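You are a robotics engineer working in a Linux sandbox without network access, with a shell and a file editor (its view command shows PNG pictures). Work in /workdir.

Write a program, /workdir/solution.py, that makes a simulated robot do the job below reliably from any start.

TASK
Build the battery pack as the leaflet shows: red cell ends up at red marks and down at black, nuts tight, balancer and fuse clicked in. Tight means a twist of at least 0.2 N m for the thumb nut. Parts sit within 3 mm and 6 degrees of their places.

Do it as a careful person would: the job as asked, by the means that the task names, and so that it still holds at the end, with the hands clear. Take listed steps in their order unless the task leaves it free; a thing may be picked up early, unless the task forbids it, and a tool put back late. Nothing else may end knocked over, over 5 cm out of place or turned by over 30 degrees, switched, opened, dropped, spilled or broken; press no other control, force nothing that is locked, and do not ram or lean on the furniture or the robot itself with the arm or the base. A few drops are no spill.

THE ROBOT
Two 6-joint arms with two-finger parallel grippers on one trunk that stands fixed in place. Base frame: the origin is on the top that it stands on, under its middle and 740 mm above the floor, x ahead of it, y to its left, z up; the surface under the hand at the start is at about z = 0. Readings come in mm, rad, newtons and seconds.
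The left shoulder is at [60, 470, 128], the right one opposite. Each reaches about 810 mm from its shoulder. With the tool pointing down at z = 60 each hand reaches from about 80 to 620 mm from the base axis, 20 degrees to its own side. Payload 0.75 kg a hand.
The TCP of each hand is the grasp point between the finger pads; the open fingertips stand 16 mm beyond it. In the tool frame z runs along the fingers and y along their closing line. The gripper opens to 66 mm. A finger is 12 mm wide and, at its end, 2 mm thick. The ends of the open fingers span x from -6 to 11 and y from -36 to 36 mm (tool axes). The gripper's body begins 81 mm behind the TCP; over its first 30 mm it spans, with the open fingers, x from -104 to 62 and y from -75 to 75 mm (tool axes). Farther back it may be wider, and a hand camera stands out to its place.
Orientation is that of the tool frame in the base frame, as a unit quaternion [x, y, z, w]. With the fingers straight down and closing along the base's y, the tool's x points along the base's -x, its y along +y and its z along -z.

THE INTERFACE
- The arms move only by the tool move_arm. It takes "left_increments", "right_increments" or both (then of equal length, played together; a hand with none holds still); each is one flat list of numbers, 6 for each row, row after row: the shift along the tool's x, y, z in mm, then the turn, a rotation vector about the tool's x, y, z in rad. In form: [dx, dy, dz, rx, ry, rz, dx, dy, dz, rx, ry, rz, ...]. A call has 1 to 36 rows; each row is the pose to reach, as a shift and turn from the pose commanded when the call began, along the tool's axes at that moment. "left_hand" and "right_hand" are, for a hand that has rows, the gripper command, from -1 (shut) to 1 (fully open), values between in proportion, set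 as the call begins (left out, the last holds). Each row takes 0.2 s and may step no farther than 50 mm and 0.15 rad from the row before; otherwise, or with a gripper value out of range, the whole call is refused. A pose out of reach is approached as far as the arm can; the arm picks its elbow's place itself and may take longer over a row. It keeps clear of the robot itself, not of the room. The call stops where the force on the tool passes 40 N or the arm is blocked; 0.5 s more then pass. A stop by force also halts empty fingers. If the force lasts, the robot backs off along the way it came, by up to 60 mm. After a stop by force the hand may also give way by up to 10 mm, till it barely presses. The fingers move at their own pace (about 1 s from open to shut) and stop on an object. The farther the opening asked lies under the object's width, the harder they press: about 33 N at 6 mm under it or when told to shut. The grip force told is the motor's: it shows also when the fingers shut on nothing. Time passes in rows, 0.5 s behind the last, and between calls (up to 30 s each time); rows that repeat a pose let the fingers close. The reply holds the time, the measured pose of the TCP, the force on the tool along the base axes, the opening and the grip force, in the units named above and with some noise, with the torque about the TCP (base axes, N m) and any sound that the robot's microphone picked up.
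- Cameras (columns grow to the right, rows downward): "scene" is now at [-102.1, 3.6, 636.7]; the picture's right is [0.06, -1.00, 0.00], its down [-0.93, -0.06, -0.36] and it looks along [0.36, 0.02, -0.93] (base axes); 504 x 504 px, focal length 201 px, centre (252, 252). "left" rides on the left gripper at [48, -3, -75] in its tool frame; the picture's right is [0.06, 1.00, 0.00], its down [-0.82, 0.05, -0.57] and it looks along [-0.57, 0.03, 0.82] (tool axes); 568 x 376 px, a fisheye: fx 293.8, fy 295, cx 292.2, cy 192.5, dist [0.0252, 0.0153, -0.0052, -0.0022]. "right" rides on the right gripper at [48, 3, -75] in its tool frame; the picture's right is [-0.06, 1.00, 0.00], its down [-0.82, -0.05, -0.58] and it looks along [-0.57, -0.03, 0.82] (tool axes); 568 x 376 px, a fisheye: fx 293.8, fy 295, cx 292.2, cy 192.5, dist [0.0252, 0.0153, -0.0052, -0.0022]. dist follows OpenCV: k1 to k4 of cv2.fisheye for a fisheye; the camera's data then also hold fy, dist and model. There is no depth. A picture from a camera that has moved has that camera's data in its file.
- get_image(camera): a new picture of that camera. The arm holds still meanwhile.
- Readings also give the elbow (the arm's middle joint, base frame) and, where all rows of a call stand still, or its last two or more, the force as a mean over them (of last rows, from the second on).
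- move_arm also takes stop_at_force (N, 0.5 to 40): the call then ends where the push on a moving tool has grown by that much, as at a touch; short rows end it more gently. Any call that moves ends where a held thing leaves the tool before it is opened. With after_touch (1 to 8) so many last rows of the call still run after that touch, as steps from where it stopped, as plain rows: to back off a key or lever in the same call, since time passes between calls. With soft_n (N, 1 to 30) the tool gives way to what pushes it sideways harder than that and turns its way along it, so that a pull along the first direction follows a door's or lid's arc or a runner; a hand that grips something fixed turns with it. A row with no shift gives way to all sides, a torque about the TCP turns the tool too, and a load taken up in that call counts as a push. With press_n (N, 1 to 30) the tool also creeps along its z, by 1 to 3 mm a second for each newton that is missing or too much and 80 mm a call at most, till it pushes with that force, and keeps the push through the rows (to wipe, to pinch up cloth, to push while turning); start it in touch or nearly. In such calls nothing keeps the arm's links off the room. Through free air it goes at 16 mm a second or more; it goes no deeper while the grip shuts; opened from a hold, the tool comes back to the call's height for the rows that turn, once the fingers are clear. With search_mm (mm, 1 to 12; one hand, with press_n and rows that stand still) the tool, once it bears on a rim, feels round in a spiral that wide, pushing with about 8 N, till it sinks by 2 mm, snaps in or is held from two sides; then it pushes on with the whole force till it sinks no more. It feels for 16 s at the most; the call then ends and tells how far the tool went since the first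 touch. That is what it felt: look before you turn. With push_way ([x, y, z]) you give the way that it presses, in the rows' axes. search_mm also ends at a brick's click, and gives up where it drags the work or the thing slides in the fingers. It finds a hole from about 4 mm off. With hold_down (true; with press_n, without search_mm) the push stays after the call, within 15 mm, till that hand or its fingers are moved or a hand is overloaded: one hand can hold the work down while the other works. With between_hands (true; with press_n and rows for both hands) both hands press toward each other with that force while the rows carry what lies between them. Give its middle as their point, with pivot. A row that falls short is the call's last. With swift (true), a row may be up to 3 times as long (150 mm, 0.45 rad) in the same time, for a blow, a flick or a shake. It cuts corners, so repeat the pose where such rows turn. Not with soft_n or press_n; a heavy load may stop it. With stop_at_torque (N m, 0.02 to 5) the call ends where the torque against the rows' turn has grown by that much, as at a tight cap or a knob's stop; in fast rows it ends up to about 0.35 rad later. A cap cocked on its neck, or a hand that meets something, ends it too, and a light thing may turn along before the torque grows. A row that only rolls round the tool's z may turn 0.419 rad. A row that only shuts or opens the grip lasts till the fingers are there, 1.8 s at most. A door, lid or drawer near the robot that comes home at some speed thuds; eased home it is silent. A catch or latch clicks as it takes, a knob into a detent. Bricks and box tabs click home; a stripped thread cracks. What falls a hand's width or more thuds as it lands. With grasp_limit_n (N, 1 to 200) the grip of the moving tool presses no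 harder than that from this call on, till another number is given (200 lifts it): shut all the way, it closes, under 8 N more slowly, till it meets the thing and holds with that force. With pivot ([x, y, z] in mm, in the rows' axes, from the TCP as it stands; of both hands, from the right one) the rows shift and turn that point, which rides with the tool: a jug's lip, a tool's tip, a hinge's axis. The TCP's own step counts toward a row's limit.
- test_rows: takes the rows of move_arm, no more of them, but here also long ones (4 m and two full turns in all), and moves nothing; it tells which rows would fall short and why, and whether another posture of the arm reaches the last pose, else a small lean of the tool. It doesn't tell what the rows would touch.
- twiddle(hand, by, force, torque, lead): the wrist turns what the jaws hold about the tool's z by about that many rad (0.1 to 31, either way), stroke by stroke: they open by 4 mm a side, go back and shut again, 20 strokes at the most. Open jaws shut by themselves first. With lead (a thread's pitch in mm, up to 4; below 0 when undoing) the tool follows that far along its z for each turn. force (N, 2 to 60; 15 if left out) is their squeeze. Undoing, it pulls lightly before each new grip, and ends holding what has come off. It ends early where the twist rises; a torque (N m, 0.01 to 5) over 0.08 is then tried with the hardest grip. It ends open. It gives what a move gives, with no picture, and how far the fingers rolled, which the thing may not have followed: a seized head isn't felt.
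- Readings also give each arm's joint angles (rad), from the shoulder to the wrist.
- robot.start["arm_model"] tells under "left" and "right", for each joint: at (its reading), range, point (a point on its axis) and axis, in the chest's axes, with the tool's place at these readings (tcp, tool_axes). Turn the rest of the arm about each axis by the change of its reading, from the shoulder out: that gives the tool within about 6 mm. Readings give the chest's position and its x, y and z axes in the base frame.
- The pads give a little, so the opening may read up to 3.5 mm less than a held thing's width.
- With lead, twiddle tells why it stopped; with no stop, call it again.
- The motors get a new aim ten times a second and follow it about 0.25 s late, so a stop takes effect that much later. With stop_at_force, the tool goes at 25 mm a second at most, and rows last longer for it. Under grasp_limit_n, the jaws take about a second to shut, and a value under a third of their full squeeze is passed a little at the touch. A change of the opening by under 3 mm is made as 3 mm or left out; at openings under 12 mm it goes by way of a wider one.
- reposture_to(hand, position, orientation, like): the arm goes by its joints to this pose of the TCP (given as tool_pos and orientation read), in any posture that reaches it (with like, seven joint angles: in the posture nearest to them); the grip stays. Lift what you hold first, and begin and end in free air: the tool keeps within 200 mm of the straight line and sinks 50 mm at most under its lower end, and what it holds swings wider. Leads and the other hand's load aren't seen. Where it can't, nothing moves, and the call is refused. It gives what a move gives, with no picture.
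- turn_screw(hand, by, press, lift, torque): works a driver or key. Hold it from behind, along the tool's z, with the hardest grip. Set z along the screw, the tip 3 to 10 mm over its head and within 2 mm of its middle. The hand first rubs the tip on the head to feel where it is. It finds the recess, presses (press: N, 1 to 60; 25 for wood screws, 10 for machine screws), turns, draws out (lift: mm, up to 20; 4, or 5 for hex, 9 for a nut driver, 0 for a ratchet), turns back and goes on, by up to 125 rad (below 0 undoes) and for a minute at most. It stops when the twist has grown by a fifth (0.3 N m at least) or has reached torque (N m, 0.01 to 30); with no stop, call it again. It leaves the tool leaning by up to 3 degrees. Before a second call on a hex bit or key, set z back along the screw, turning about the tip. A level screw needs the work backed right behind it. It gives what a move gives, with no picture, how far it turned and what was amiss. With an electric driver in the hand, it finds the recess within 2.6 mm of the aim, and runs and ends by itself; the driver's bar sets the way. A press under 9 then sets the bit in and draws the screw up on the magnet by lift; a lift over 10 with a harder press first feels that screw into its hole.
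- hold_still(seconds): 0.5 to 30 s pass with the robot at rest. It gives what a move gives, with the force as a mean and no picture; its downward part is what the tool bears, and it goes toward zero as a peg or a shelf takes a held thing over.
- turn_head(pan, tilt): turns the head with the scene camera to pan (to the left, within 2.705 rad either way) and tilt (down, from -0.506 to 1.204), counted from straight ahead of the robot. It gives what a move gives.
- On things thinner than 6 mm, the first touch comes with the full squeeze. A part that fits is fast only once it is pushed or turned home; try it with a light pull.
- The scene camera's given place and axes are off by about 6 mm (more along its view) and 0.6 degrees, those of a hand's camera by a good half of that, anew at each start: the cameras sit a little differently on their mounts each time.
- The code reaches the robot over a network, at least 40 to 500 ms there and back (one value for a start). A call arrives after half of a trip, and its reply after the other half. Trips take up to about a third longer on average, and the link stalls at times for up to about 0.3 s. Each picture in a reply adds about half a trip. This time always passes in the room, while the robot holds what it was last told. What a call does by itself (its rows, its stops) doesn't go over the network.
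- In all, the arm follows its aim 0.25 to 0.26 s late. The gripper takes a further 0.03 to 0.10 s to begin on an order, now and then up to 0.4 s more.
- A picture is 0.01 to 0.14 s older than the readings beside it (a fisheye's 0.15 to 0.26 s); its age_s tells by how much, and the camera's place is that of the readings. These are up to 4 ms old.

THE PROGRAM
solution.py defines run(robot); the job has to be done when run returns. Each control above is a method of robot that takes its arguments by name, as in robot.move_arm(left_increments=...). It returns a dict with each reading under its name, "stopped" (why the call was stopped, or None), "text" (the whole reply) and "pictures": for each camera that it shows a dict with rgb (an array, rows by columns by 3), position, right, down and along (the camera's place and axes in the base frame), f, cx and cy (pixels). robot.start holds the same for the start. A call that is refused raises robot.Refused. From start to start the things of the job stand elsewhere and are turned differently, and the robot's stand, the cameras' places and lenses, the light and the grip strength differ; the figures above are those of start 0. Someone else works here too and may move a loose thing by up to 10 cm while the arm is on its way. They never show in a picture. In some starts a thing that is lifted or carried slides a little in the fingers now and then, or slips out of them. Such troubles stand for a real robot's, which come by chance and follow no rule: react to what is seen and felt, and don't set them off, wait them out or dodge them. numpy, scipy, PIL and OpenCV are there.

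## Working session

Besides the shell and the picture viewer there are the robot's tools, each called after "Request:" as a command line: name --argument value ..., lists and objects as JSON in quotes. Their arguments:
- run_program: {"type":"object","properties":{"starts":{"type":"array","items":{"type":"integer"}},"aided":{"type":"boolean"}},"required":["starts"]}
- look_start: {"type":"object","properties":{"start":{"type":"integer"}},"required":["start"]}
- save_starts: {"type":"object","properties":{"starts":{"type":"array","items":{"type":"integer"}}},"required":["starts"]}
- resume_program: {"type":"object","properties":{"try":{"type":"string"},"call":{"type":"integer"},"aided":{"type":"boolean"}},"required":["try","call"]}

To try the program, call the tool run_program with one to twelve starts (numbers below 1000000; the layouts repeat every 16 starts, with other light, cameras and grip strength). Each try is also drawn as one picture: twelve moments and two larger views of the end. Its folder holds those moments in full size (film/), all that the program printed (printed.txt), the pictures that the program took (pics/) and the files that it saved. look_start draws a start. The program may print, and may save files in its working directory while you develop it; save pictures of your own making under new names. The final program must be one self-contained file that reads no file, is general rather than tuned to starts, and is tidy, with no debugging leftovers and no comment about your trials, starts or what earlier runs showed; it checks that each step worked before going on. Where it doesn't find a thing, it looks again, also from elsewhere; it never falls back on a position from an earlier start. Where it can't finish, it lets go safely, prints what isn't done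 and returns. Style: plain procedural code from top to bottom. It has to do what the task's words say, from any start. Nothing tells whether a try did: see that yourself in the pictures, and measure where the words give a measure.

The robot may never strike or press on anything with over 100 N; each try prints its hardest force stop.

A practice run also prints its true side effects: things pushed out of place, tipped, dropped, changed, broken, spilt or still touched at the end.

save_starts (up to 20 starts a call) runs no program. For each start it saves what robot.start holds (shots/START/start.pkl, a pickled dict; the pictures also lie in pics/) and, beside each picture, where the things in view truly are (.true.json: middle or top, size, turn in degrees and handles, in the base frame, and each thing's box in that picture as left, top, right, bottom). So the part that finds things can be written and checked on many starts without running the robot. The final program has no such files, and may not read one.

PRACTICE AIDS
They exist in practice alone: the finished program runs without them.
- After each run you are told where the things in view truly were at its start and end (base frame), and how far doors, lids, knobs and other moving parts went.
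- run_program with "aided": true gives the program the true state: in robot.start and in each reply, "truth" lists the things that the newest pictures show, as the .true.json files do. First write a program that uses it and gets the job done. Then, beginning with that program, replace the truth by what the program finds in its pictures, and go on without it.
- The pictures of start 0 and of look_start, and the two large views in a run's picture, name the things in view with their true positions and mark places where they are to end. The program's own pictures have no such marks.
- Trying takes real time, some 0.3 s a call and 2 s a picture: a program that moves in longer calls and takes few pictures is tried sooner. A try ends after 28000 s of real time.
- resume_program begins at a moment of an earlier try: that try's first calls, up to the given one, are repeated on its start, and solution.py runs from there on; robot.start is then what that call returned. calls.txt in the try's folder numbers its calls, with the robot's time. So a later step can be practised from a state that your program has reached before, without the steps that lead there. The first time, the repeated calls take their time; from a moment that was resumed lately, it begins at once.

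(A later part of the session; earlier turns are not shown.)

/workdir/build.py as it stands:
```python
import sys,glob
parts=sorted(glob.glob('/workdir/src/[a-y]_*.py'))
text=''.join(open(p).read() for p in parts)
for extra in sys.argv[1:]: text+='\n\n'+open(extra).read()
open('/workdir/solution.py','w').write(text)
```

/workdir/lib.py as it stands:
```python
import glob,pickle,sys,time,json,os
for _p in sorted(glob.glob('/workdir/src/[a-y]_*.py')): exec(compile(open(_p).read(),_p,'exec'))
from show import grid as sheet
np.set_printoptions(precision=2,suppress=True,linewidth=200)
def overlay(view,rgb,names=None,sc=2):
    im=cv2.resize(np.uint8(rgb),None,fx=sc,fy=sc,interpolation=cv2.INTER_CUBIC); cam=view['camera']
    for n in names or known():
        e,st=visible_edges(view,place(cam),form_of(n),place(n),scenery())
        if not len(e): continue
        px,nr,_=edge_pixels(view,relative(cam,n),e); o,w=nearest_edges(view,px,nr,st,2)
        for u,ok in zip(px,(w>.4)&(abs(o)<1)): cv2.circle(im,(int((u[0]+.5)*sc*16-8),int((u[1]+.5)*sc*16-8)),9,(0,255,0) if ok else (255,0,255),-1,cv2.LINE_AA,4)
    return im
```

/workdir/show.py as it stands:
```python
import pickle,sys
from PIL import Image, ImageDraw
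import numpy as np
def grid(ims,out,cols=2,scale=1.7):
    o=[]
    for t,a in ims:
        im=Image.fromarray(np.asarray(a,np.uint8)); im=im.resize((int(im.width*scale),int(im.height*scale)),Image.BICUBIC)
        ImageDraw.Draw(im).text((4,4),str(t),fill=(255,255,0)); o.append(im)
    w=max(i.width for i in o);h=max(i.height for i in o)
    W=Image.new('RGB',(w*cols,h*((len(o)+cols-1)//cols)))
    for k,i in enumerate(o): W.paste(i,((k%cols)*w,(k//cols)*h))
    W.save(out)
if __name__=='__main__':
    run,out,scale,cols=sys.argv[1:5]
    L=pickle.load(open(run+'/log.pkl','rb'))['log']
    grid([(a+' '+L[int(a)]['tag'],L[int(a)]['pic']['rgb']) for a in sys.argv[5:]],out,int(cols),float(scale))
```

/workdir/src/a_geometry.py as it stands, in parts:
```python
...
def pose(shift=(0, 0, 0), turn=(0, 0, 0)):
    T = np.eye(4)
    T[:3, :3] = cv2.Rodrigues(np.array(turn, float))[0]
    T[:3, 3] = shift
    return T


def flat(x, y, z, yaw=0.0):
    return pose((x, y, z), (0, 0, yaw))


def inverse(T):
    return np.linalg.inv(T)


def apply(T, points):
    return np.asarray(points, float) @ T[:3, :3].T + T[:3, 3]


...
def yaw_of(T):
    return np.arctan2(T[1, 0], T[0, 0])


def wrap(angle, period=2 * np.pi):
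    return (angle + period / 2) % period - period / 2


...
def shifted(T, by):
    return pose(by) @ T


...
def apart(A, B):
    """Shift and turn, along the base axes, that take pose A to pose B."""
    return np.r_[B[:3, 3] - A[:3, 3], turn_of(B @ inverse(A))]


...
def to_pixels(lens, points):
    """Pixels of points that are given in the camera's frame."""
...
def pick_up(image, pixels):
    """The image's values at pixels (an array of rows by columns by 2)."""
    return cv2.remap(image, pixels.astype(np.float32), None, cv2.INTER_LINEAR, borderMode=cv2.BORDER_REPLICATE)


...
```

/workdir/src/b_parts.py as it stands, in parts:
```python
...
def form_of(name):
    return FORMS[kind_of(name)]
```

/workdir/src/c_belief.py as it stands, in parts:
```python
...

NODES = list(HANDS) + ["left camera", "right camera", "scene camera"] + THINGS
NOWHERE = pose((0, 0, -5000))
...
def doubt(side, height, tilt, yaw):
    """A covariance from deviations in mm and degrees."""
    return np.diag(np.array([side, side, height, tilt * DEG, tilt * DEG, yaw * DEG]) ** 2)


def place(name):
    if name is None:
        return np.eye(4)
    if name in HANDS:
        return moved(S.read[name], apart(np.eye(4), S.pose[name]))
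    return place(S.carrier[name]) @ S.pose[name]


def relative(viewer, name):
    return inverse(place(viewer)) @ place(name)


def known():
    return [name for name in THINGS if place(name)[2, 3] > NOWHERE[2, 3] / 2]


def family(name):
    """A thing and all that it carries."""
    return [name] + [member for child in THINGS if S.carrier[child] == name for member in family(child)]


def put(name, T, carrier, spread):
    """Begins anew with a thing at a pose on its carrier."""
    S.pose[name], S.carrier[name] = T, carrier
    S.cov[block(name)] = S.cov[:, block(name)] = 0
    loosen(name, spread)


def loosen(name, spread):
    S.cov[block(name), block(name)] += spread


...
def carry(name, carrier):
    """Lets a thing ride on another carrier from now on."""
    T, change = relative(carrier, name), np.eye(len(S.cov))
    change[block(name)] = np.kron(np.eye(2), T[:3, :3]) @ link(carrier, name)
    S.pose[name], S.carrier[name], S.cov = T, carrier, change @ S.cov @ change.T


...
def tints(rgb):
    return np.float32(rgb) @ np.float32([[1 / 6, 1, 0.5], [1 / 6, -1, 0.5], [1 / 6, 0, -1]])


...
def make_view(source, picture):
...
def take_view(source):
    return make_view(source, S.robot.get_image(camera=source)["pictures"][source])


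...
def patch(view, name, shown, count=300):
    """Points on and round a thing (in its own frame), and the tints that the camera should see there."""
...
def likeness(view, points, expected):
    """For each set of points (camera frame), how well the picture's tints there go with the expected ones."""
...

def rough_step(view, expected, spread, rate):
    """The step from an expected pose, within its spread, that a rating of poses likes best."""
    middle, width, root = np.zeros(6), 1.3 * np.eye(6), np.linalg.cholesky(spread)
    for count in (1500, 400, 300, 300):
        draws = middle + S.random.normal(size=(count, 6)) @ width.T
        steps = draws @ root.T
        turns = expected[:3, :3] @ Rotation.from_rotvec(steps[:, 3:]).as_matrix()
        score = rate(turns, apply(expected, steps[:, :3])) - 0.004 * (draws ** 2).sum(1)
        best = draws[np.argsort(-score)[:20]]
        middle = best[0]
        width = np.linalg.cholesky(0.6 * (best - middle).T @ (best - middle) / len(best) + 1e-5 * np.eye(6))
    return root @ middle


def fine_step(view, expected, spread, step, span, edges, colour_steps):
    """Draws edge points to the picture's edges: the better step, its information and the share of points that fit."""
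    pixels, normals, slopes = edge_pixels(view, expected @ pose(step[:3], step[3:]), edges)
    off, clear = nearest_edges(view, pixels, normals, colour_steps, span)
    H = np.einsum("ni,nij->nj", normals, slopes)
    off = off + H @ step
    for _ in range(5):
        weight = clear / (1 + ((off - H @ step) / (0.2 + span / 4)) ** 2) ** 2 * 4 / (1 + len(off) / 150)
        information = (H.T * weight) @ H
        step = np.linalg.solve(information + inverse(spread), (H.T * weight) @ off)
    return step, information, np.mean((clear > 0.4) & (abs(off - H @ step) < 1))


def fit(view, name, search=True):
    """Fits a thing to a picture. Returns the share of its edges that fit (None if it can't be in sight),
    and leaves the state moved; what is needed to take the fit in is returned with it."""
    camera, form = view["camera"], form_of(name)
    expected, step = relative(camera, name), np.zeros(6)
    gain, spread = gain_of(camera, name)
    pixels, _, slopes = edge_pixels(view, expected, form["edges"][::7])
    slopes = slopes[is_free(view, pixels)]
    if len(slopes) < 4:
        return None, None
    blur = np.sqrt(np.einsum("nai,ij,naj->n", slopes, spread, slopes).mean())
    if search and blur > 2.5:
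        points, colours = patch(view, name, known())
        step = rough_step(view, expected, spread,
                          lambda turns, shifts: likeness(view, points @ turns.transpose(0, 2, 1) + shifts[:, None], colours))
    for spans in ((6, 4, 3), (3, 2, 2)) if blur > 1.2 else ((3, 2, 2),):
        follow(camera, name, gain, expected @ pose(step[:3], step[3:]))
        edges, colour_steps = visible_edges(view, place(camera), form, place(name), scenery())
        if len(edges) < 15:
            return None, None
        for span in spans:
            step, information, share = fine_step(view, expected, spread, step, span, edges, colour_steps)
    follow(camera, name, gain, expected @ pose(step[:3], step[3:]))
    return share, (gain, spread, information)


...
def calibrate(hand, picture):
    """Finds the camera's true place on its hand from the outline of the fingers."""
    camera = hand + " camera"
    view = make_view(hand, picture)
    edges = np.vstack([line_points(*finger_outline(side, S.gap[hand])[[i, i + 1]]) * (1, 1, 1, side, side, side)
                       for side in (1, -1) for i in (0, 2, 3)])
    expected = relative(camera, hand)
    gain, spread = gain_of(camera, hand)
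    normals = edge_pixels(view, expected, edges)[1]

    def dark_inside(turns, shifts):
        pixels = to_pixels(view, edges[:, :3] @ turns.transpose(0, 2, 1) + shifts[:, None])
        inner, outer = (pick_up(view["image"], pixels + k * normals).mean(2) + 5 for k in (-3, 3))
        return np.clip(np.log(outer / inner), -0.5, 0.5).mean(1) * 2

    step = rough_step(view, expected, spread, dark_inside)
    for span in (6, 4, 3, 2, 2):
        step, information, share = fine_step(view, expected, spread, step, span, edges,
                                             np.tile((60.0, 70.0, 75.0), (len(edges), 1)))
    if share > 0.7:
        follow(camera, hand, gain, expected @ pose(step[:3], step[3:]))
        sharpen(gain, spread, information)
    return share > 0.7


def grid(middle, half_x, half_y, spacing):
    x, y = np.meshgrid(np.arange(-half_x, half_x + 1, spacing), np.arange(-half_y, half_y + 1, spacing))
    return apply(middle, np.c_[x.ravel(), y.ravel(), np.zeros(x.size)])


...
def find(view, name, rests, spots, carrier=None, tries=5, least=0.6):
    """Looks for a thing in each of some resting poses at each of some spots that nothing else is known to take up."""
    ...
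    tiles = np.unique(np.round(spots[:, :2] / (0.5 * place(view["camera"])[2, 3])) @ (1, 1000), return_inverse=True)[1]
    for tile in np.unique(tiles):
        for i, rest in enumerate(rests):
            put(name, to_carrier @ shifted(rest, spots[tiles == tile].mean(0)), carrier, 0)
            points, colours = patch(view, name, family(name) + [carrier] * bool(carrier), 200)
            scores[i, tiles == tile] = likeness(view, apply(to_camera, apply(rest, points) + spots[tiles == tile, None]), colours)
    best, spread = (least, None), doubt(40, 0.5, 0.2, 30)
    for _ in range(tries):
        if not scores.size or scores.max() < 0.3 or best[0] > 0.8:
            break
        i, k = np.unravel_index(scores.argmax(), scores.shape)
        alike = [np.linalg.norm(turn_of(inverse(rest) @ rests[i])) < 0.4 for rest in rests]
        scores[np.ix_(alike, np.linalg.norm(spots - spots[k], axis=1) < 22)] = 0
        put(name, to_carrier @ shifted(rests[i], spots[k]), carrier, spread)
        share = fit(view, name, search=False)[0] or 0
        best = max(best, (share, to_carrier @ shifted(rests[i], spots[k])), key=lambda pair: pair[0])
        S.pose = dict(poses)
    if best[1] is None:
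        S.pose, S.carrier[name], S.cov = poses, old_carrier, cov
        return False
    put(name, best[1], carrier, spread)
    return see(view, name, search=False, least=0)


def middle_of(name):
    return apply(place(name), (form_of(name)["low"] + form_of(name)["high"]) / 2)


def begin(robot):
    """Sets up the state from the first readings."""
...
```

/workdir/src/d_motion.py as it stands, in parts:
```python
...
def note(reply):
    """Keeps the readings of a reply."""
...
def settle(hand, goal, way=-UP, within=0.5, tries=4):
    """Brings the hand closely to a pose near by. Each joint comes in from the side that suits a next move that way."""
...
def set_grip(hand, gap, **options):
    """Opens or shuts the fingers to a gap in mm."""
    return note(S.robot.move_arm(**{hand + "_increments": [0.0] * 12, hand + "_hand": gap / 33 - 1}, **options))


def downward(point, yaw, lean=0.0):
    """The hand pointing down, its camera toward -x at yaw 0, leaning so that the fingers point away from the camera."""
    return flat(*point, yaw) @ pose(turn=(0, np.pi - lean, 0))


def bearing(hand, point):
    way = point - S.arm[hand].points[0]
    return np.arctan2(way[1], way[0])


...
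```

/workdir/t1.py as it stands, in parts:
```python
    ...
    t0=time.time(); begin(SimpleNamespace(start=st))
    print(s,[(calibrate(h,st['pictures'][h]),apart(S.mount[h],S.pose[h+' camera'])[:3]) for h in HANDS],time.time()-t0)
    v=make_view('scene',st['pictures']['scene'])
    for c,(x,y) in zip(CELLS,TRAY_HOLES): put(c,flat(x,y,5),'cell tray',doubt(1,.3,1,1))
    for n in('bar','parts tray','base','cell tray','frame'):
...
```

View /workdir/v/a.png

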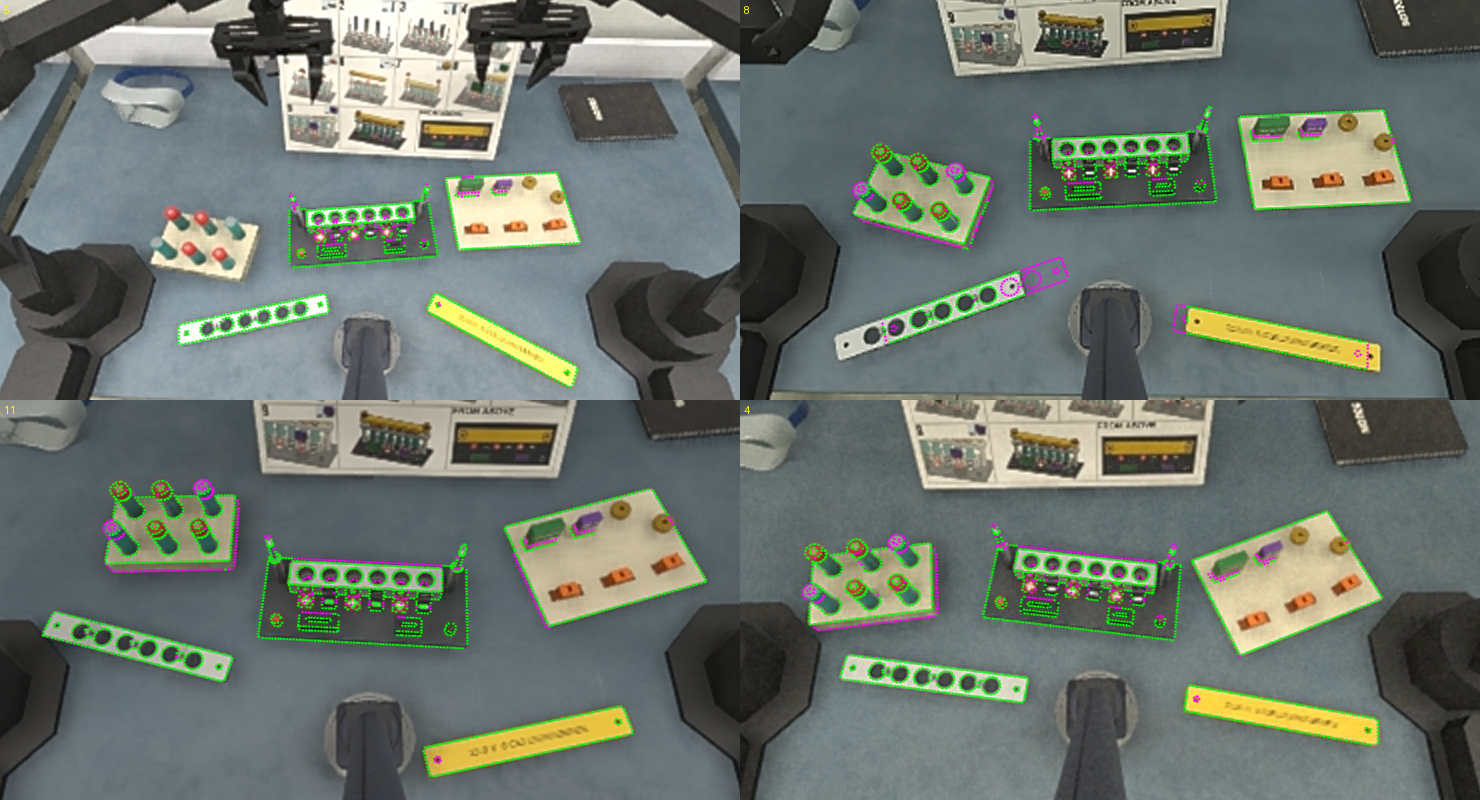

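```bash
cd /workdir; export OMP_NUM_THREADS=1; python3 t1.py 5; python3 - <<'E'
from lib import *
import lib
st=pickle.load(open(f'shots/5/start.pkl','rb'))
begin(SimpleNamespace(start=st)); v=make_view('scene',st['pictures']['scene'])
for c,(x,y) in zip(CELLS,TRAY_HOLES): put(c,flat(x,y,5),'cell tray',doubt(1,.3,1,1))
put('cell tray',flat(148,289,0,-7.5*DEG),None,0)
p,c=patch(v,'cell tray',family('cell tray'),200)
for d in (0,3,6,9): print(likeness(v,apply(relative('scene camera','cell tray'),p+(d,d,0))[None],c))
print(pick_up(v['tints'],to_pixels(v,apply(relative('scene camera','cell tray'),p))[None])[0][:12],c[:12])
E
```

```text
5 [(np.True_, array([-1.14,  1.19,  4.59])), (np.True_, array([ 4.41,  1.5 , -6.28]))] 0.25033092498779297
   bar: 0.97 0.97 | [  22.31 -206.31    0.03] -26.4 ([23.0, -212.0, 5.0], -27.0) 1.1
   parts tray: 0.86 0.86 | [ 253.22 -252.16    0.03] 6.1  1.1
   base: 0.83 0.83 | [193.06  20.76   0.04] 7.5 ([202.0, 16.0, 58.0], 7.0) 1.7
   cell tray: NOT FOUND
   frame: 0.65 1.00 1.00 | [ 28.32 186.14   0.  ] 15.2 ([39.0, 184.0, 12.0], 15.0) 1.0
[0.3]
[0.42]
[0.48]
[0.47]
[[ 89.92   0.46  28.57]
 [ 55.71 -48.9  -12.03]
 [ 66.82  -0.28  14.01]
 [ 70.49   8.9    9.57]
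 [105.03   6.34  32.59]
 [ 86.16   6.86  30.25]
 [ 49.95  58.39  40.59]
 [ 85.37   6.98  28.8 ]
 [ 59.27 -19.57   8.11]
 [ 99.58  47.13  51.92]
 [ 52.69 -50.32 -13.46]
 [100.83  10.84  37.21]] [[ 42.67 -73.6  -30.4 ]
 [ 34.67 105.6   56.  ]
 [ 67.2    6.4   28.8 ]
 [ 65.83 -20.   -20.  ]
 [105.    10.    45.  ]
 [105.    10.    45.  ]
 [ 54.17 165.    87.5 ]
 [105.    10.    45.  ]
 [ 42.67 -73.6  -30.4 ]
 [105.    10.    45.  ]
 [ 34.67 105.6   56.  ]
 [ 42.67 -73.6  -30.4 ]]
```

```bash
cd /workdir; python3 - <<'E'
p='src/c_belief.py'; s=open(p).read()
s=s.replace('''    return np.float32(rgb) @ np.float32([[1 / 6, 1, 0.5], [1 / 6, -1, 0.5], [1 / 6, 0, -1]])
''','''    """Brightness and two damped differences of colour."""
    mixed = np.float32(rgb) @ np.float32([[1 / 6, 1, 0.5], [1 / 6, -1, 0.5], [1 / 6, 0, -1]])
    mixed[..., 1:] = 90 * np.tanh(mixed[..., 1:] / 90)
    return mixed
''')
s=s.replace('def rough_step(view, expected, spread, rate):','def rough_step(expected, spread, rate):').replace('rough_step(view, expected, spread, dark','rough_step(expected, spread, dark')
s=s.replace('''def fine_step(''','''def matching_step(view, name, spread):
    points, colours = patch(view, name, known())
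    return rough_step(relative(view["camera"], name), spread, lambda turns, shifts: likeness(
        view, points @ turns.transpose(0, 2, 1) + shifts[:, None], colours))


def fine_step(''')
a=s.index('        points, colours = patch(view, name, known())\n        step = rough'); b=s.index('    for spans in ((6')
s=s[:a]+'        step = matching_step(view, name, spread)\n'+s[b:]
s=s.replace("scores.max() < 0.3 or best[0] > 0.8:","scores.max() < 0.15 or best[0] > 0.85:")
s=s.replace('''        put(name, to_carrier @ shifted(rests[i], spots[k]), carrier, spread)
        share = fit(view, name, search=False)[0] or 0
        best = max(best, (share, to_carrier @ shifted(rests[i], spots[k])), key=lambda pair: pair[0])
''','''        put(name, to_carrier @ shifted(rests[i], spots[k]), carrier, spread)
        axes, slack = np.kron(np.eye(2), rests[i][:3, :3]), 2 + max(form_of(name)["high"] - form_of(name)["low"]) / 12
        step = matching_step(view, name, axes.T @ doubt(slack, 0.1, 0.1, 6) @ axes)
        T = S.pose[name] = S.pose[name] @ pose(step[:3], step[3:])
        best = max(best, (fit(view, name, search=False)[0] or 0, T), key=lambda pair: pair[0])
''')
open(p,'w').write(s)
E
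export OMP_NUM_THREADS=1; (python3 t1.py 8 9 10 11 12 13 14 15 > v/o2.txt &) ; python3 t1.py 0 1 2 3 4 5 6 7 > v/o.txt; sleep 8; cat v/o.txt v/o2.txt | grep -v True_ | cut -c1-60 | paste - - - - - | sed 's/  */ /g'
```

```text
 bar: 0.99 0.99 | [ 52.03 -234.18 -0.01] 6.3 ([41.0, -2	 parts tray: 0.88 0.88 | [ 189.24 -248.05 0.08] -0.2 2	 base: 0.90 0.90 | [207.82 41.81 0.07] 2.1 ([205.0, 45.	 cell tray: 0.36 0.70 0.38 0.37 0.39 0.70 | [246.54 334.73	 frame: 0.99 0.99 | [ 47.1 189.07 -0.05] 17.2 ([45.0, 19
 bar: 0.91 0.91 | [ 4.94 -173.35 -0.04] 18.4 ([0.0, -1	 parts tray: 0.89 0.89 | [ 209.79 -209.52 0.02] 18.5 2	 base: 0.89 0.89 | [224.47 108.12 0.1 ] -22.9 ([225.0, 1	 cell tray: 0.74 0.74 0.74 0.74 0.46 0.74 | [262.65 359.64	 frame: 1.00 1.00 | [ 88.67 240. -0.05] -0.3 ([89.0, 23
 bar: 0.96 0.96 | [ 30.25 -239.2 -0.02] -0.8 ([32.0, -	 parts tray: 0.86 0.86 | [ 211.93 -255.33 0. ] -13.3 	 base: 0.88 0.88 | [199.25 49.83 0.07] 1.8 ([206.0, 56.	 cell tray: 0.72 0.40 0.46 0.73 0.73 0.73 | [194.29 294.36	 frame: 0.99 0.99 | [ 14.79 203.53 -0.11] -28.4 ([21.0, 2
 bar: 0.98 0.98 | [ 31.54 -199.63 -0. ] -33.1 ([26.0, 	 parts tray: 0.86 0.86 | [ 236.49 -244.81 0.06] 18.8 1	 base: 0.83 0.83 0.83 0.84 0.83 0.84 | [170.03 100.26 0.	 cell tray: 0.73 0.72 0.45 0.72 0.72 0.73 | [226.93 363.75	 frame: 0.99 0.99 | [ 50.74 221.22 -0.03] -4.4 ([50.0, 22
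 bar: 0.95 0.95 | [ 2.75 -230.13 -0.04] -11.7 ([-4.0, 	 parts tray: 0.86 0.86 | [ 184.87 -263.37 0.1 ] 20.4 1	 base: 0.80 0.81 0.80 0.13 0.35 0.81 | [174.63 17. 0.	 cell tray: 0.70 0.70 0.70 0.71 0.70 0.71 | [183.09 301.7 	 frame: 1.00 1.00 | [ 52.29 210.64 -0.02] -8.6 ([51.0, 21
 bar: 0.98 0.98 | [ 22.69 -206.28 0.03] -26.4 ([23.0, 	 parts tray: 0.87 0.87 | [ 253.05 -251.84 0.04] 6.1 2.	 base: 0.83 0.83 0.82 0.82 0.23 0.83 | [192.52 20.51 0.	 cell tray: 0.72 0.73 0.73 0.72 0.36 0.73 | [147.95 289.45	 frame: 1.00 1.00 | [ 27.79 185.95 -0.02] 15.2 ([39.0, 18
 bar: 0.96 0.96 | [ 69.21 -239.36 -0.06] 5.0 ([64.0, -2	 parts tray: 0.83 0.45 0.12 0.83 0.14 0.83 | [ 199.64 -218	 base: 0.85 0.86 0.86 | [202.53 92.88 0.1 ] -3.4 ([203.	 cell tray: 0.69 0.69 0.41 0.41 0.69 0.69 | [221.37 350.76	 frame: 0.99 0.99 | [-12.82 222.69 -0.01] -6.1 ([-13.0, 2
 bar: 0.96 0.96 | [ 21.01 -213.73 -0.05] 9.4 ([23.0, -2	 parts tray: 0.92 0.92 | [ 190.5 -251.13 0.09] -8.3 2	 base: 0.92 0.92 | [207.9 39.32 0.15] 13.4 ([209.0, 47	 cell tray: 0.80 0.80 0.42 0.80 0.34 0.80 | [237.53 329.31	 frame: 1.00 1.00 | [ 20.6 193.58 -0.04] 6.3 ([19.0, 198
 bar: 0.96 0.96 | [ -19.78 -222.1 0.01] -10.9 ([-15.0,	 parts tray: 0.90 0.90 | [ 235.47 -308.43 0.07] 3.6 2.	 base: 0.89 0.89 | [214.8 -20.59 0.11] 3.6 ([222.0, -15	 cell tray: 0.77 0.40 0.38 0.77 0.41 0.77 | [162.45 251.91	 frame: 0.65 1.00 1.00 | [ 2.36 223.21 -0.03] 20.8 ([9.0
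 bar: 0.96 0.96 | [ 17.12 -231.21 -0. ] 13.5 ([3.0, -2	 parts tray: 0.92 0.92 | [ 229.99 -287.75 0.06] 28.9 1	 base: 0.88 0.88 | [223.72 18. 0.03] -2.3 ([215.0, 12	 cell tray: 0.73 0.73 0.40 0.73 0.40 0.73 | [189.47 277.86	 frame: 0.99 0.99 | [ 18.53 179.28 -0.04] 26.9 ([11.0, 17
 bar: 0.96 0.96 | [ 63. -184.03 0. ] 21.1 ([60.0, -	 parts tray: 0.87 0.87 | [ 236.69 -226.11 0.08] -9.6 1	 base: 0.87 0.87 | [211.52 46.72 0.07] -0.6 ([214.0, 51	 cell tray: 0.78 0.76 0.43 0.77 0.44 0.78 | [243.64 301.55	 frame: 1.00 1.00 | [ 75. 191.81 -0.03] -21.1 ([76.0, 1
 bar: 0.96 0.96 | [ -14.28 -190.19 0.07] 10.0 ([-3.0, -	 parts tray: 0.79 0.78 0.78 0.11 0.78 0.79 | [ 225.28 -321	 base: 0.83 0.83 0.19 0.83 0.83 0.83 | [166.51 -7.19 0.	 cell tray: 0.72 0.40 0.72 0.72 0.16 0.72 | [270.58 244.68	 frame: 1.00 1.00 | [112.95 276.45 -0.04] -16.0 ([122.0, 
 bar: 0.95 0.95 | [ 40.69 -181.18 -0.02] -3.7 ([30.0, -	 parts tray: 0.86 0.86 | [ 232.4 -340.28 0.05] 7.1 1.	 base: 0.87 0.87 | [192.77 -36.24 0.01] 5.1 ([191.0, -33	 cell tray: 0.69 0.69 0.36 0.35 0.70 0.70 | [192.23 290.36	 frame: 1.00 1.00 | [-14. 190.44 -0.06] 16.3 ([-15.0, 1
 bar: 0.96 0.96 | [ 85.53 -165.41 -0.02] -1.9 ([79.0, -	 parts tray: 0.92 0.92 | [ 205.27 -211.34 0.05] -5.8 2	 base: 0.86 0.86 | [205.35 57.83 0.06] -0.9 ([205.0, 64	 cell tray: 0.75 0.74 0.43 0.75 0.38 0.75 | [289.99 364.32	 frame: 0.99 0.99 | [ 29.49 217.83 -0. ] -4.0 ([29.0, 22
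 bar: 0.96 0.96 | [ 7.86 -179.93 -0.02] -18.8 ([11.0, 	 parts tray: 0.86 0.86 | [ 223.08 -322.11 0.04] 6.3 2.	 base: 0.84 0.84 0.83 0.12 0.17 0.84 | [197.48 -24.44 -0.	 cell tray: 0.77 0.77 0.34 0.39 0.32 0.77 | [236.58 232.89	 frame: 0.99 0.99 | [ 43.84 199.09 -0.01] 1.3 ([50.0, 196
 bar: 0.96 0.96 | [ 0.78 -225.94 -0.02] -4.5 ([-6.0, -	 parts tray: 0.89 0.89 | [ 254.44 -336.72 0.12] 11.8 2	 base: 0.87 0.87 | [184.61 6.81 0.18] 9.2 ([185.0, 16.	 cell tray: 0.75 0.40 0.41 0.76 0.41 0.76 | [240.22 283.5 	 frame: 1.00 1.00 | [ 57.84 212.5 -0.05] 2.9 ([59.0, 220
```

```bash
cd /workdir; head -12 runs/004_start0/calls.txt | cut -c1-200; ls runs/004_start0/pics | head -5
cat > hooks.py <<'E'
# ---- development hooks
import pickle,time,os,sys,traceback,glob
np.set_printoptions(precision=1,suppress=True,linewidth=200)
DEV=SimpleNamespace(calls=0,views=[],log=[],t0=time.time(),truth=None,quiet=False)
def snapshot(): return {k:(dict(v) if isinstance(v,dict) else v.copy() if isinstance(v,np.ndarray) else v) for k,v in vars(S).items() if k not in('robot','reply')}
def mark(tag):
    pickle.dump((DEV.calls,snapshot()),open(f'mark_{tag}.pkl','wb')); print(f'== mark {tag} call {DEV.calls} t={S.reply.get("time_s")} real={time.time()-DEV.t0:.0f}')
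def restore(path,robot):
    DEV.calls,st=pickle.load(open(path,'rb')); vars(S).update(st); S.robot=robot; note(robot.start)
def six(d): return np.r_[d[:3],d[3:]/DEG]
class Spy:
    def __init__(s,r): s.r=r; s.start=r.start; s.Refused=r.Refused
    def __getattr__(s,n):
        f=getattr(s.r,n)
        def g(**k):
            out=f(**k); DEV.calls+=1
            if out.get('truth'): DEV.truth=out['truth']
            if n!='get_image':
                h='left' if 'left_increments' in k or k.get('hand')=='left' else 'right'
                opts={a:b for a,b in k.items() if not a.endswith('increments')}
                extra=[l for l in out['text'].split('\n') if not l.startswith(('left','right','time','chest','head'))]
                DEV.log.append((DEV.calls,n,k,{a:b for a,b in out.items() if a!='pictures'}))
                print(f"   [{DEV.calls}] {n[:4]} {h[0]} r{len(k.get(h+'_increments',[]))//6} {opts or ''} t={out['time_s']} p={out[h+'_tool_pos']} F={out[h+'_contact_force']} gap={out[h+'_finger_gap']} {out['stopped'] or ''} {' '.join(extra)[:300]}")
            return out
        return g
_make_view=make_view
def make_view(source,picture):
    v=_make_view(source,picture); v['n']=DEV.calls
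    os.makedirs('views',exist_ok=True); v['file']=f'views/{DEV.calls:04d}{source[0]}.pkl'
    pickle.dump((source,picture,snapshot(),DEV.truth),open(v['file'],'wb'))
    return v
_see=see;_fit=fit
def fit(view,name,search=True):
    r=_fit(view,name,search); DEV.share=r[0]; return r
def see(view,name,*a,**k):
    before=relative(view['camera'],name); t=time.time(); r=_see(view,name,*a,**k)
    d=apart(np.eye(4),inverse(before)@relative(view['camera'],name))
    if r is not None: print(f"   <{view['n']}> {name}: {DEV.share:.2f} {'' if r else 'NOT SEEN'} step {six(d)} ({time.time()-t:.1f}s)")
    else: print(f"   <{view['n']}> {name}: out of sight")
    pickle.dump(dict(S.pose),open(view['file']+'.after','wb'))
    return r
def guarded(body):
    def run(robot):
        try: body(Spy(robot))
        except Exception: traceback.print_exc(file=sys.stdout)
        finally:
            pickle.dump(DEV.log,open('calls.pkl','wb')); print(' '*2000); print('real',round(time.time()-DEV.t0),'calls',DEV.calls)
    return run
E
cat > views.py <<'E'
# python3 views.py RUN out.png cols scale [raw] [crop=x0,y0,x1,y1] n...
from lib import *
import lib
def load(run,n):
    f=glob.glob(f'{run}/views/{int(n):04d}?.pkl')[0]; source,pic,st,truth=pickle.load(open(f,'rb')); vars(S).update(st)
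    return f,source,pic,make_view(source,pic)
if __name__=='__main__':
    run,out,cols,sc=sys.argv[1:5]; ims=[]; raw='raw' in sys.argv; sc=float(sc)
    crop=[list(map(int,a[5:].split(','))) for a in sys.argv if a.startswith('crop=')]
    for n in [a for a in sys.argv[5:] if a.isdigit()]:
        f,source,pic,v=load(run,n)
        if os.path.exists(f+'.after'): S.pose=pickle.load(open(f+'.after','rb'))
        im=cv2.resize(pic['rgb'],None,fx=sc,fy=sc,interpolation=cv2.INTER_CUBIC) if raw else overlay(v,pic['rgb'],sc=sc)
        if crop: x0,y0,x1,y1=[int(c*sc) for c in crop[0]]; im=im[y0:y1,x0:x1]
        ims.append((n,im))
    sheet(ims,out,int(cols),1)
E
cat > exp1.py <<'E'
def look(source,names):
    view=take_view(source)
    return view,[see(view,n) for n in names]
def over(hand,point,height,yaw,lean=-12*DEG):
    T=downward((0,0,0),yaw,lean); return shifted(T,point+height*UP-apply(T,S.pose[hand+' camera'][:3,3]))
def rise(hand,z): 
    T=place(hand); return shifted(T,max(0,z-T[2,3])*UP)
def body(robot):
    begin(robot); st=robot.start
    print([calibrate(h,st['pictures'][h]) for h in HANDS])
    v=make_view('scene',st['pictures']['scene'])
    for c,(x,y) in zip(CELLS,TRAY_HOLES): put(c,flat(x,y,5),'cell tray',doubt(1,.3,1,1))
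    for n in('bar','parts tray','base','cell tray','frame'):
        find(v,n,[flat(0,0,0,y*DEG) for y in range(-45,46,9)],grid(flat(130,0,0),180,420,12),least=0.5)
    h='right'; T=place('parts tray'); g=over(h,T[:3,3],270,yaw_of(T)); go(h,[rise(h,240),g])
    v,_=look(h,['parts tray','base','bar'])
    T=place('parts tray'); spots=grid(T@pose((0,0,8)),66,102,6); yaws=[flat(0,0,0,yaw_of(T)+a*DEG) for a in(-30,0,30)]
    for n in('balancer','fuse'): put(n,flat(*HOLDERS[n],10),'parts tray',doubt(1,.5,1,1)); see(v,n)
    for n in LINKS: print(n,find(v,n,yaws,spots,'parts tray'),S.pose[n][:3,3])
    for n in NUTS: print(n,find(v,n,yaws[:1],spots,'parts tray'),S.pose[n][:3,3])
    go(h,[downward((200,-400,220),0)])
    h='left'; T=place('cell tray'); go(h,[rise(h,240),over(h,T[:3,3],300,yaw_of(T))])
    v,_=look(h,['cell tray','base','frame']); up={}
    for c,(x,y) in zip(CELLS,TRAY_HOLES):
        sh=[]
        for T in(flat(x,y,5),flat(x,y,75)@OVER):
            put(c,T,'cell tray',doubt(1,.3,1,1)); p,col=patch(v,c,known()); sh.append(likeness(v,apply(relative('left camera',c),p)[None],col)[0])
        up[c]=sh[0]>sh[1]; print(c,sh)
        put(c,flat(x,y,5) if up[c] else flat(x,y,75)@OVER,'cell tray',doubt(1,.3,1,1))
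    for c in CELLS: see(v,c)
    mark('survey')
    ups=[c for c in CELLS if up[c]];downs=[c for c in CELLS if not up[c]]
    for c,hole in zip(ups[:3]+downs,(0,2,4,1,3)):
        print('---',c,hole)
        top=lambda: middle_of(c)+35*UP
        seat=flat(ROW,HOLES[hole],8) if up[c] else flat(ROW,HOLES[hole],78)@OVER
        yaw=bearing(h,top()); grip=lambda up: downward(top()+(up-4)*UP,yaw)@pose((-2,0,0))
        go(h,[rise(h,190),grip(115),grip(45)],left_hand=42/33-1); look(h,['cell tray',c])
        go(h,[grip(25)],pace=15); look(h,['cell tray',c]); settle(h,grip(23),within=1.2,tries=2)
        go(h,[grip(0)],pace=10); look(h,['cell tray',c]); print('grip miss',six(apart(place(h),grip(0))))
        set_grip(h,0); carry(c,h); loosen(c,doubt(1.5,1,2,2)); look(h,['cell tray',c])
        go(h,[shifted(place(h),30*UP)],pace=12);go(h,[rise(h,190)]); loosen(c,doubt(1.5,1,2,2)); look(h,['cell tray',c]); print('in hand',six(apart(np.eye(4),S.pose[c])))
        def goal(up):
            T=place('base')@seat; H=T@inverse(S.pose[c]); a=wrap(yaw_of(place('base'))-80*DEG+np.pi-yaw_of(H))
            return shifted(T@pose(turn=(0,0,a*np.sign(T[2,2])))@inverse(S.pose[c]),up*UP)
        go(h,[goal(118),goal(60)]); loosen(c,doubt(.2,.2,.2,.2)); look(h,['base',c])
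        go(h,[goal(34)],pace=12); loosen(c,doubt(.2,.2,.2,.2)); look(h,['base',c]); print('miss',six(apart(place(h),goal(34))))
        settle(h,goal(31),within=.7); print('miss',six(apart(place(h),goal(31))))
        go(h,[goal(-3)],pace=5,stop_at_force=15); print('miss',six(apart(place(h),goal(0))))
        loosen(c,doubt(.5,.5,1,1)); look(h,['base',c]); print('miss',six(apart(place(h),goal(0))))
        set_grip(h,34); put(c,seat,'base',doubt(.4,.3,.5,.5))
        go(h,[shifted(place(h),45*UP)],pace=15); look(h,['base',c]); print('seated',six(apart(seat,S.pose[c])))
        mark(f'cell{hole}')
run=guarded(body)
E
python3 build.py hooks.py exp1.py
```

```text
1 2.5 s move_arm
2 4.4 s move_arm
3 6.1 s move_arm
4 6.3 s get_image
5 7.7 s move_arm
6 7.9 s get_image
7 9.1 s move_arm
8 9.3 s get_image
9 10.5 s move_arm
10 11.6 s move_arm
11 11.8 s get_image
12 13.0 s move_arm
000_left.json
000_left.png
000_right.json
000_right.png
000_scene.json
```

Request:
run_program --starts '[0,3]'

```text
start 0: the program ran to its end; ended at 204 s after 129 calls; force stops 0; side effects: none; picture: runs/006_start0/film.png
truly, at the start (base frame, mm): pack base middle [205.0, 45.0, 58.0], turned -88.0 degrees; round cell middle [270.0, 328.0, 40.0], turned -113.0 degrees; round cell middle [238.0, 397.0, 40.0], turned -63.0 degrees; round cell middle [198.0, 301.0, 40.0], turned -13.0 degrees; round cell middle [250.0, 280.0, 40.0], turned 37.0 degrees; round cell middle [218.0, 349.0, 40.0], turned 87.0 degrees; round cell middle [290.0, 376.0, 40.0], turned 137.0 degrees; cell frame middle [45.0, 190.0, 12.0], turned -73.0 degrees; clamp bar middle [41.0, -235.0, 5.0], turned -83.0 degrees; cell link middle [148.0, -177.0, 15.0], turned -93.0 degrees; cell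 link middle [149.0, -249.0, 15.0], turned -89.0 degrees; cell link middle [149.0, -321.0, 15.0], turned -85.0 degrees; thumb nut middle [239.0, -293.0, 15.0], turned -90.0 degrees; thumb nut middle [204.0, -338.0, 15.0], turned -90.0 degrees; balancer module middle [228.0, -173.0, 30.0], turned -90.0 degrees; fuse middle [229.0, -236.0, 26.0], turned -90.0 degrees
truly, at the end (base frame, mm): pack base middle [205.0, 45.0, 58.0], turned -88.0 degrees; round cell middle [229.0, 1.0, 50.0], turned -157.0 degrees; round cell middle [226.0, 90.0, 50.0], turned -119.0 degrees; round cell middle [225.0, 121.0, 50.0], turned -41.0 degrees; round cell middle [228.0, 31.0, 50.0], turned 3.0 degrees; round cell middle [227.0, 60.0, 50.0], turned 46.0 degrees; round cell middle [289.0, 377.0, 40.0], turned 137.0 degrees; cell frame middle [45.0, 190.0, 12.0], turned -73.0 degrees; clamp bar middle [41.0, -235.0, 5.0], turned -83.0 degrees; cell link middle [148.0, -177.0, 15.0], turned -93.0 degrees; cell link middle [149.0, -249.0, 15.0], turned -89.0 degrees; cell link middle [149.0, -321.0, 15.0], turned -85.0 degrees; thumb nut middle [239.0, -293.0, 15.0], turned -90.0 degrees; thumb nut middle [204.0, -338.0, 15.0], turned -90.0 degrees; balancer module middle [228.0, -173.0, 30.0], turned -90.0 degrees; fuse middle [229.0, -236.0, 26.0], turned -90.0 degrees
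p [ 0. -0.  0. -0.  0.  0.] (0.4s)
miss [-0.1  0.5 -2.3  0.4  0.4  0. ]
   [127] move l r2 {'left_hand': 0.030303030303030276} t=202.5 p=[228.6, 23.7, 82.9] F=[2.1, -5.2, 1.6] gap=33.7  
   [128] move l r4  t=204.0 p=[227.8, 24.4, 123.0] F=[-0.1, 0.8, -4.4] gap=33.7  
   <129> base: 0.87  step [ 0.3  0.4  0.5  0.1 -0.1  0.1] (0.4s)
   <129> cell 4: 0.66  step [ 0.9  1.2 -0.9 -0.1 -0.4 -0. ] (0.2s)
seated [ 0.9 -0.9  0.7 -0.4  0.4 -0. ]
== mark cell3 call 129 t=204.0 real=392
                                                                                                                                                                                                                                                                                                                                                                                                                                                                                                                                                                                                                                                                                                                                                                                                                                                                                                                                                                                                                                                                                                                                                                                                                                                                                                                                                                                                                                                                                                                                                                                                                                                                                                                                                                                                                                                                                                                                                                                                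                                                                                
real 392 calls 129

start 3: the program ran to its end; ended at 209 s after 135 calls; force stops 0; side effects: none; picture: runs/006_start3/film.png
truly, at the start (base frame, mm): pack base middle [170.0, 107.0, 58.0], turned -95.0 degrees; round cell middle [254.0, 369.0, 40.0], turned -96.0 degrees; round cell middle [204.0, 426.0, 40.0], turned -46.0 degrees; round cell middle [194.0, 322.0, 40.0], turned 4.0 degrees; round cell middle [249.0, 317.0, 40.0], turned 54.0 degrees; round cell middle [199.0, 374.0, 40.0], turned 104.0 degrees; round cell middle [259.0, 421.0, 40.0], turned 154.0 degrees; cell frame middle [50.0, 226.0, 12.0], turned -94.0 degrees; clamp bar middle [26.0, -198.0, 5.0], turned -123.0 degrees; cell link middle [178.0, -188.0, 15.0], turned -74.0 degrees; cell link middle [201.0, -256.0, 15.0], turned -70.0 degrees; cell link middle [225.0, -324.0, 15.0], turned -66.0 degrees; thumb nut middle [301.0, -269.0, 15.0], turned -71.0 degrees; thumb nut middle [283.0, -323.0, 15.0], turned -71.0 degrees; balancer module middle [252.0, -159.0, 30.0], turned -71.0 degrees; fuse middle [273.0, -219.0, 26.0], turned -71.0 degrees
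truly, at the end (base frame, mm): pack base middle [170.0, 107.0, 58.0], turned -95.0 degrees; round cell middle [188.0, 60.0, 50.0], turned -153.0 degrees; round cell middle [196.0, 149.0, 50.0], turned -113.0 degrees; round cell middle [199.0, 179.0, 50.0], turned -33.0 degrees; round cell middle [191.0, 90.0, 50.0], turned 9.0 degrees; round cell middle [194.0, 120.0, 50.0], turned 55.0 degrees; round cell middle [258.0, 422.0, 40.0], turned 154.0 degrees; cell frame middle [50.0, 226.0, 12.0], turned -94.0 degrees; clamp bar middle [26.0, -198.0, 5.0], turned -123.0 degrees; cell link middle [178.0, -188.0, 15.0], turned -74.0 degrees; cell link middle [201.0, -256.0, 15.0], turned -70.0 degrees; cell link middle [225.0, -324.0, 15.0], turned -66.0 degrees; thumb nut middle [301.0, -269.0, 15.0], turned -71.0 degrees; thumb nut middle [283.0, -323.0, 15.0], turned -71.0 degrees; balancer module middle [252.0, -159.0, 30.0], turned -71.0 degrees; fuse middle [273.0, -219.0, 26.0], turned -71.0 degrees
  0.3  0.7 -1.5 -1.   0. ] (0.4s)
miss [ 0.6 -0.1 -3.9  0.3 -1.5  0.2]
   [133] move l r2 {'left_hand': 0.030303030303030276} t=207.6 p=[189.9, 88.9, 74.5] F=[-1.1, -1.7, 3.8] gap=34.0  
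   [134] move l r4  t=209.0 p=[188.9, 92.4, 115.7] F=[-0.5, 0.1, -4.6] gap=34.0  
   <135> base: 0.87  step [ 0.5 -0.1 -0.1  0.  -0.1  0.1] (0.3s)
   <135> cell 4: 0.71  step [ 0.4  1.2 -0.8  0.  -0.  -0. ] (0.2s)
seated [ 0.4 -0.9  0.6 -0.2  0.  -0. ]
== mark cell3 call 135 t=209.0 real=407
                                                                                                                                                                                                                                                                                                                                                                                                                                                                                                                                                                                                                                                                                                                                                                                                                                                                                                                                                                                                                                                                                                                                                                                                                                                                                                                                                                                                                                                                                                                                                                                                                                                                                                                                                                                                                                                                                                                                                                                                                                                                                
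real 407 calls 135
```

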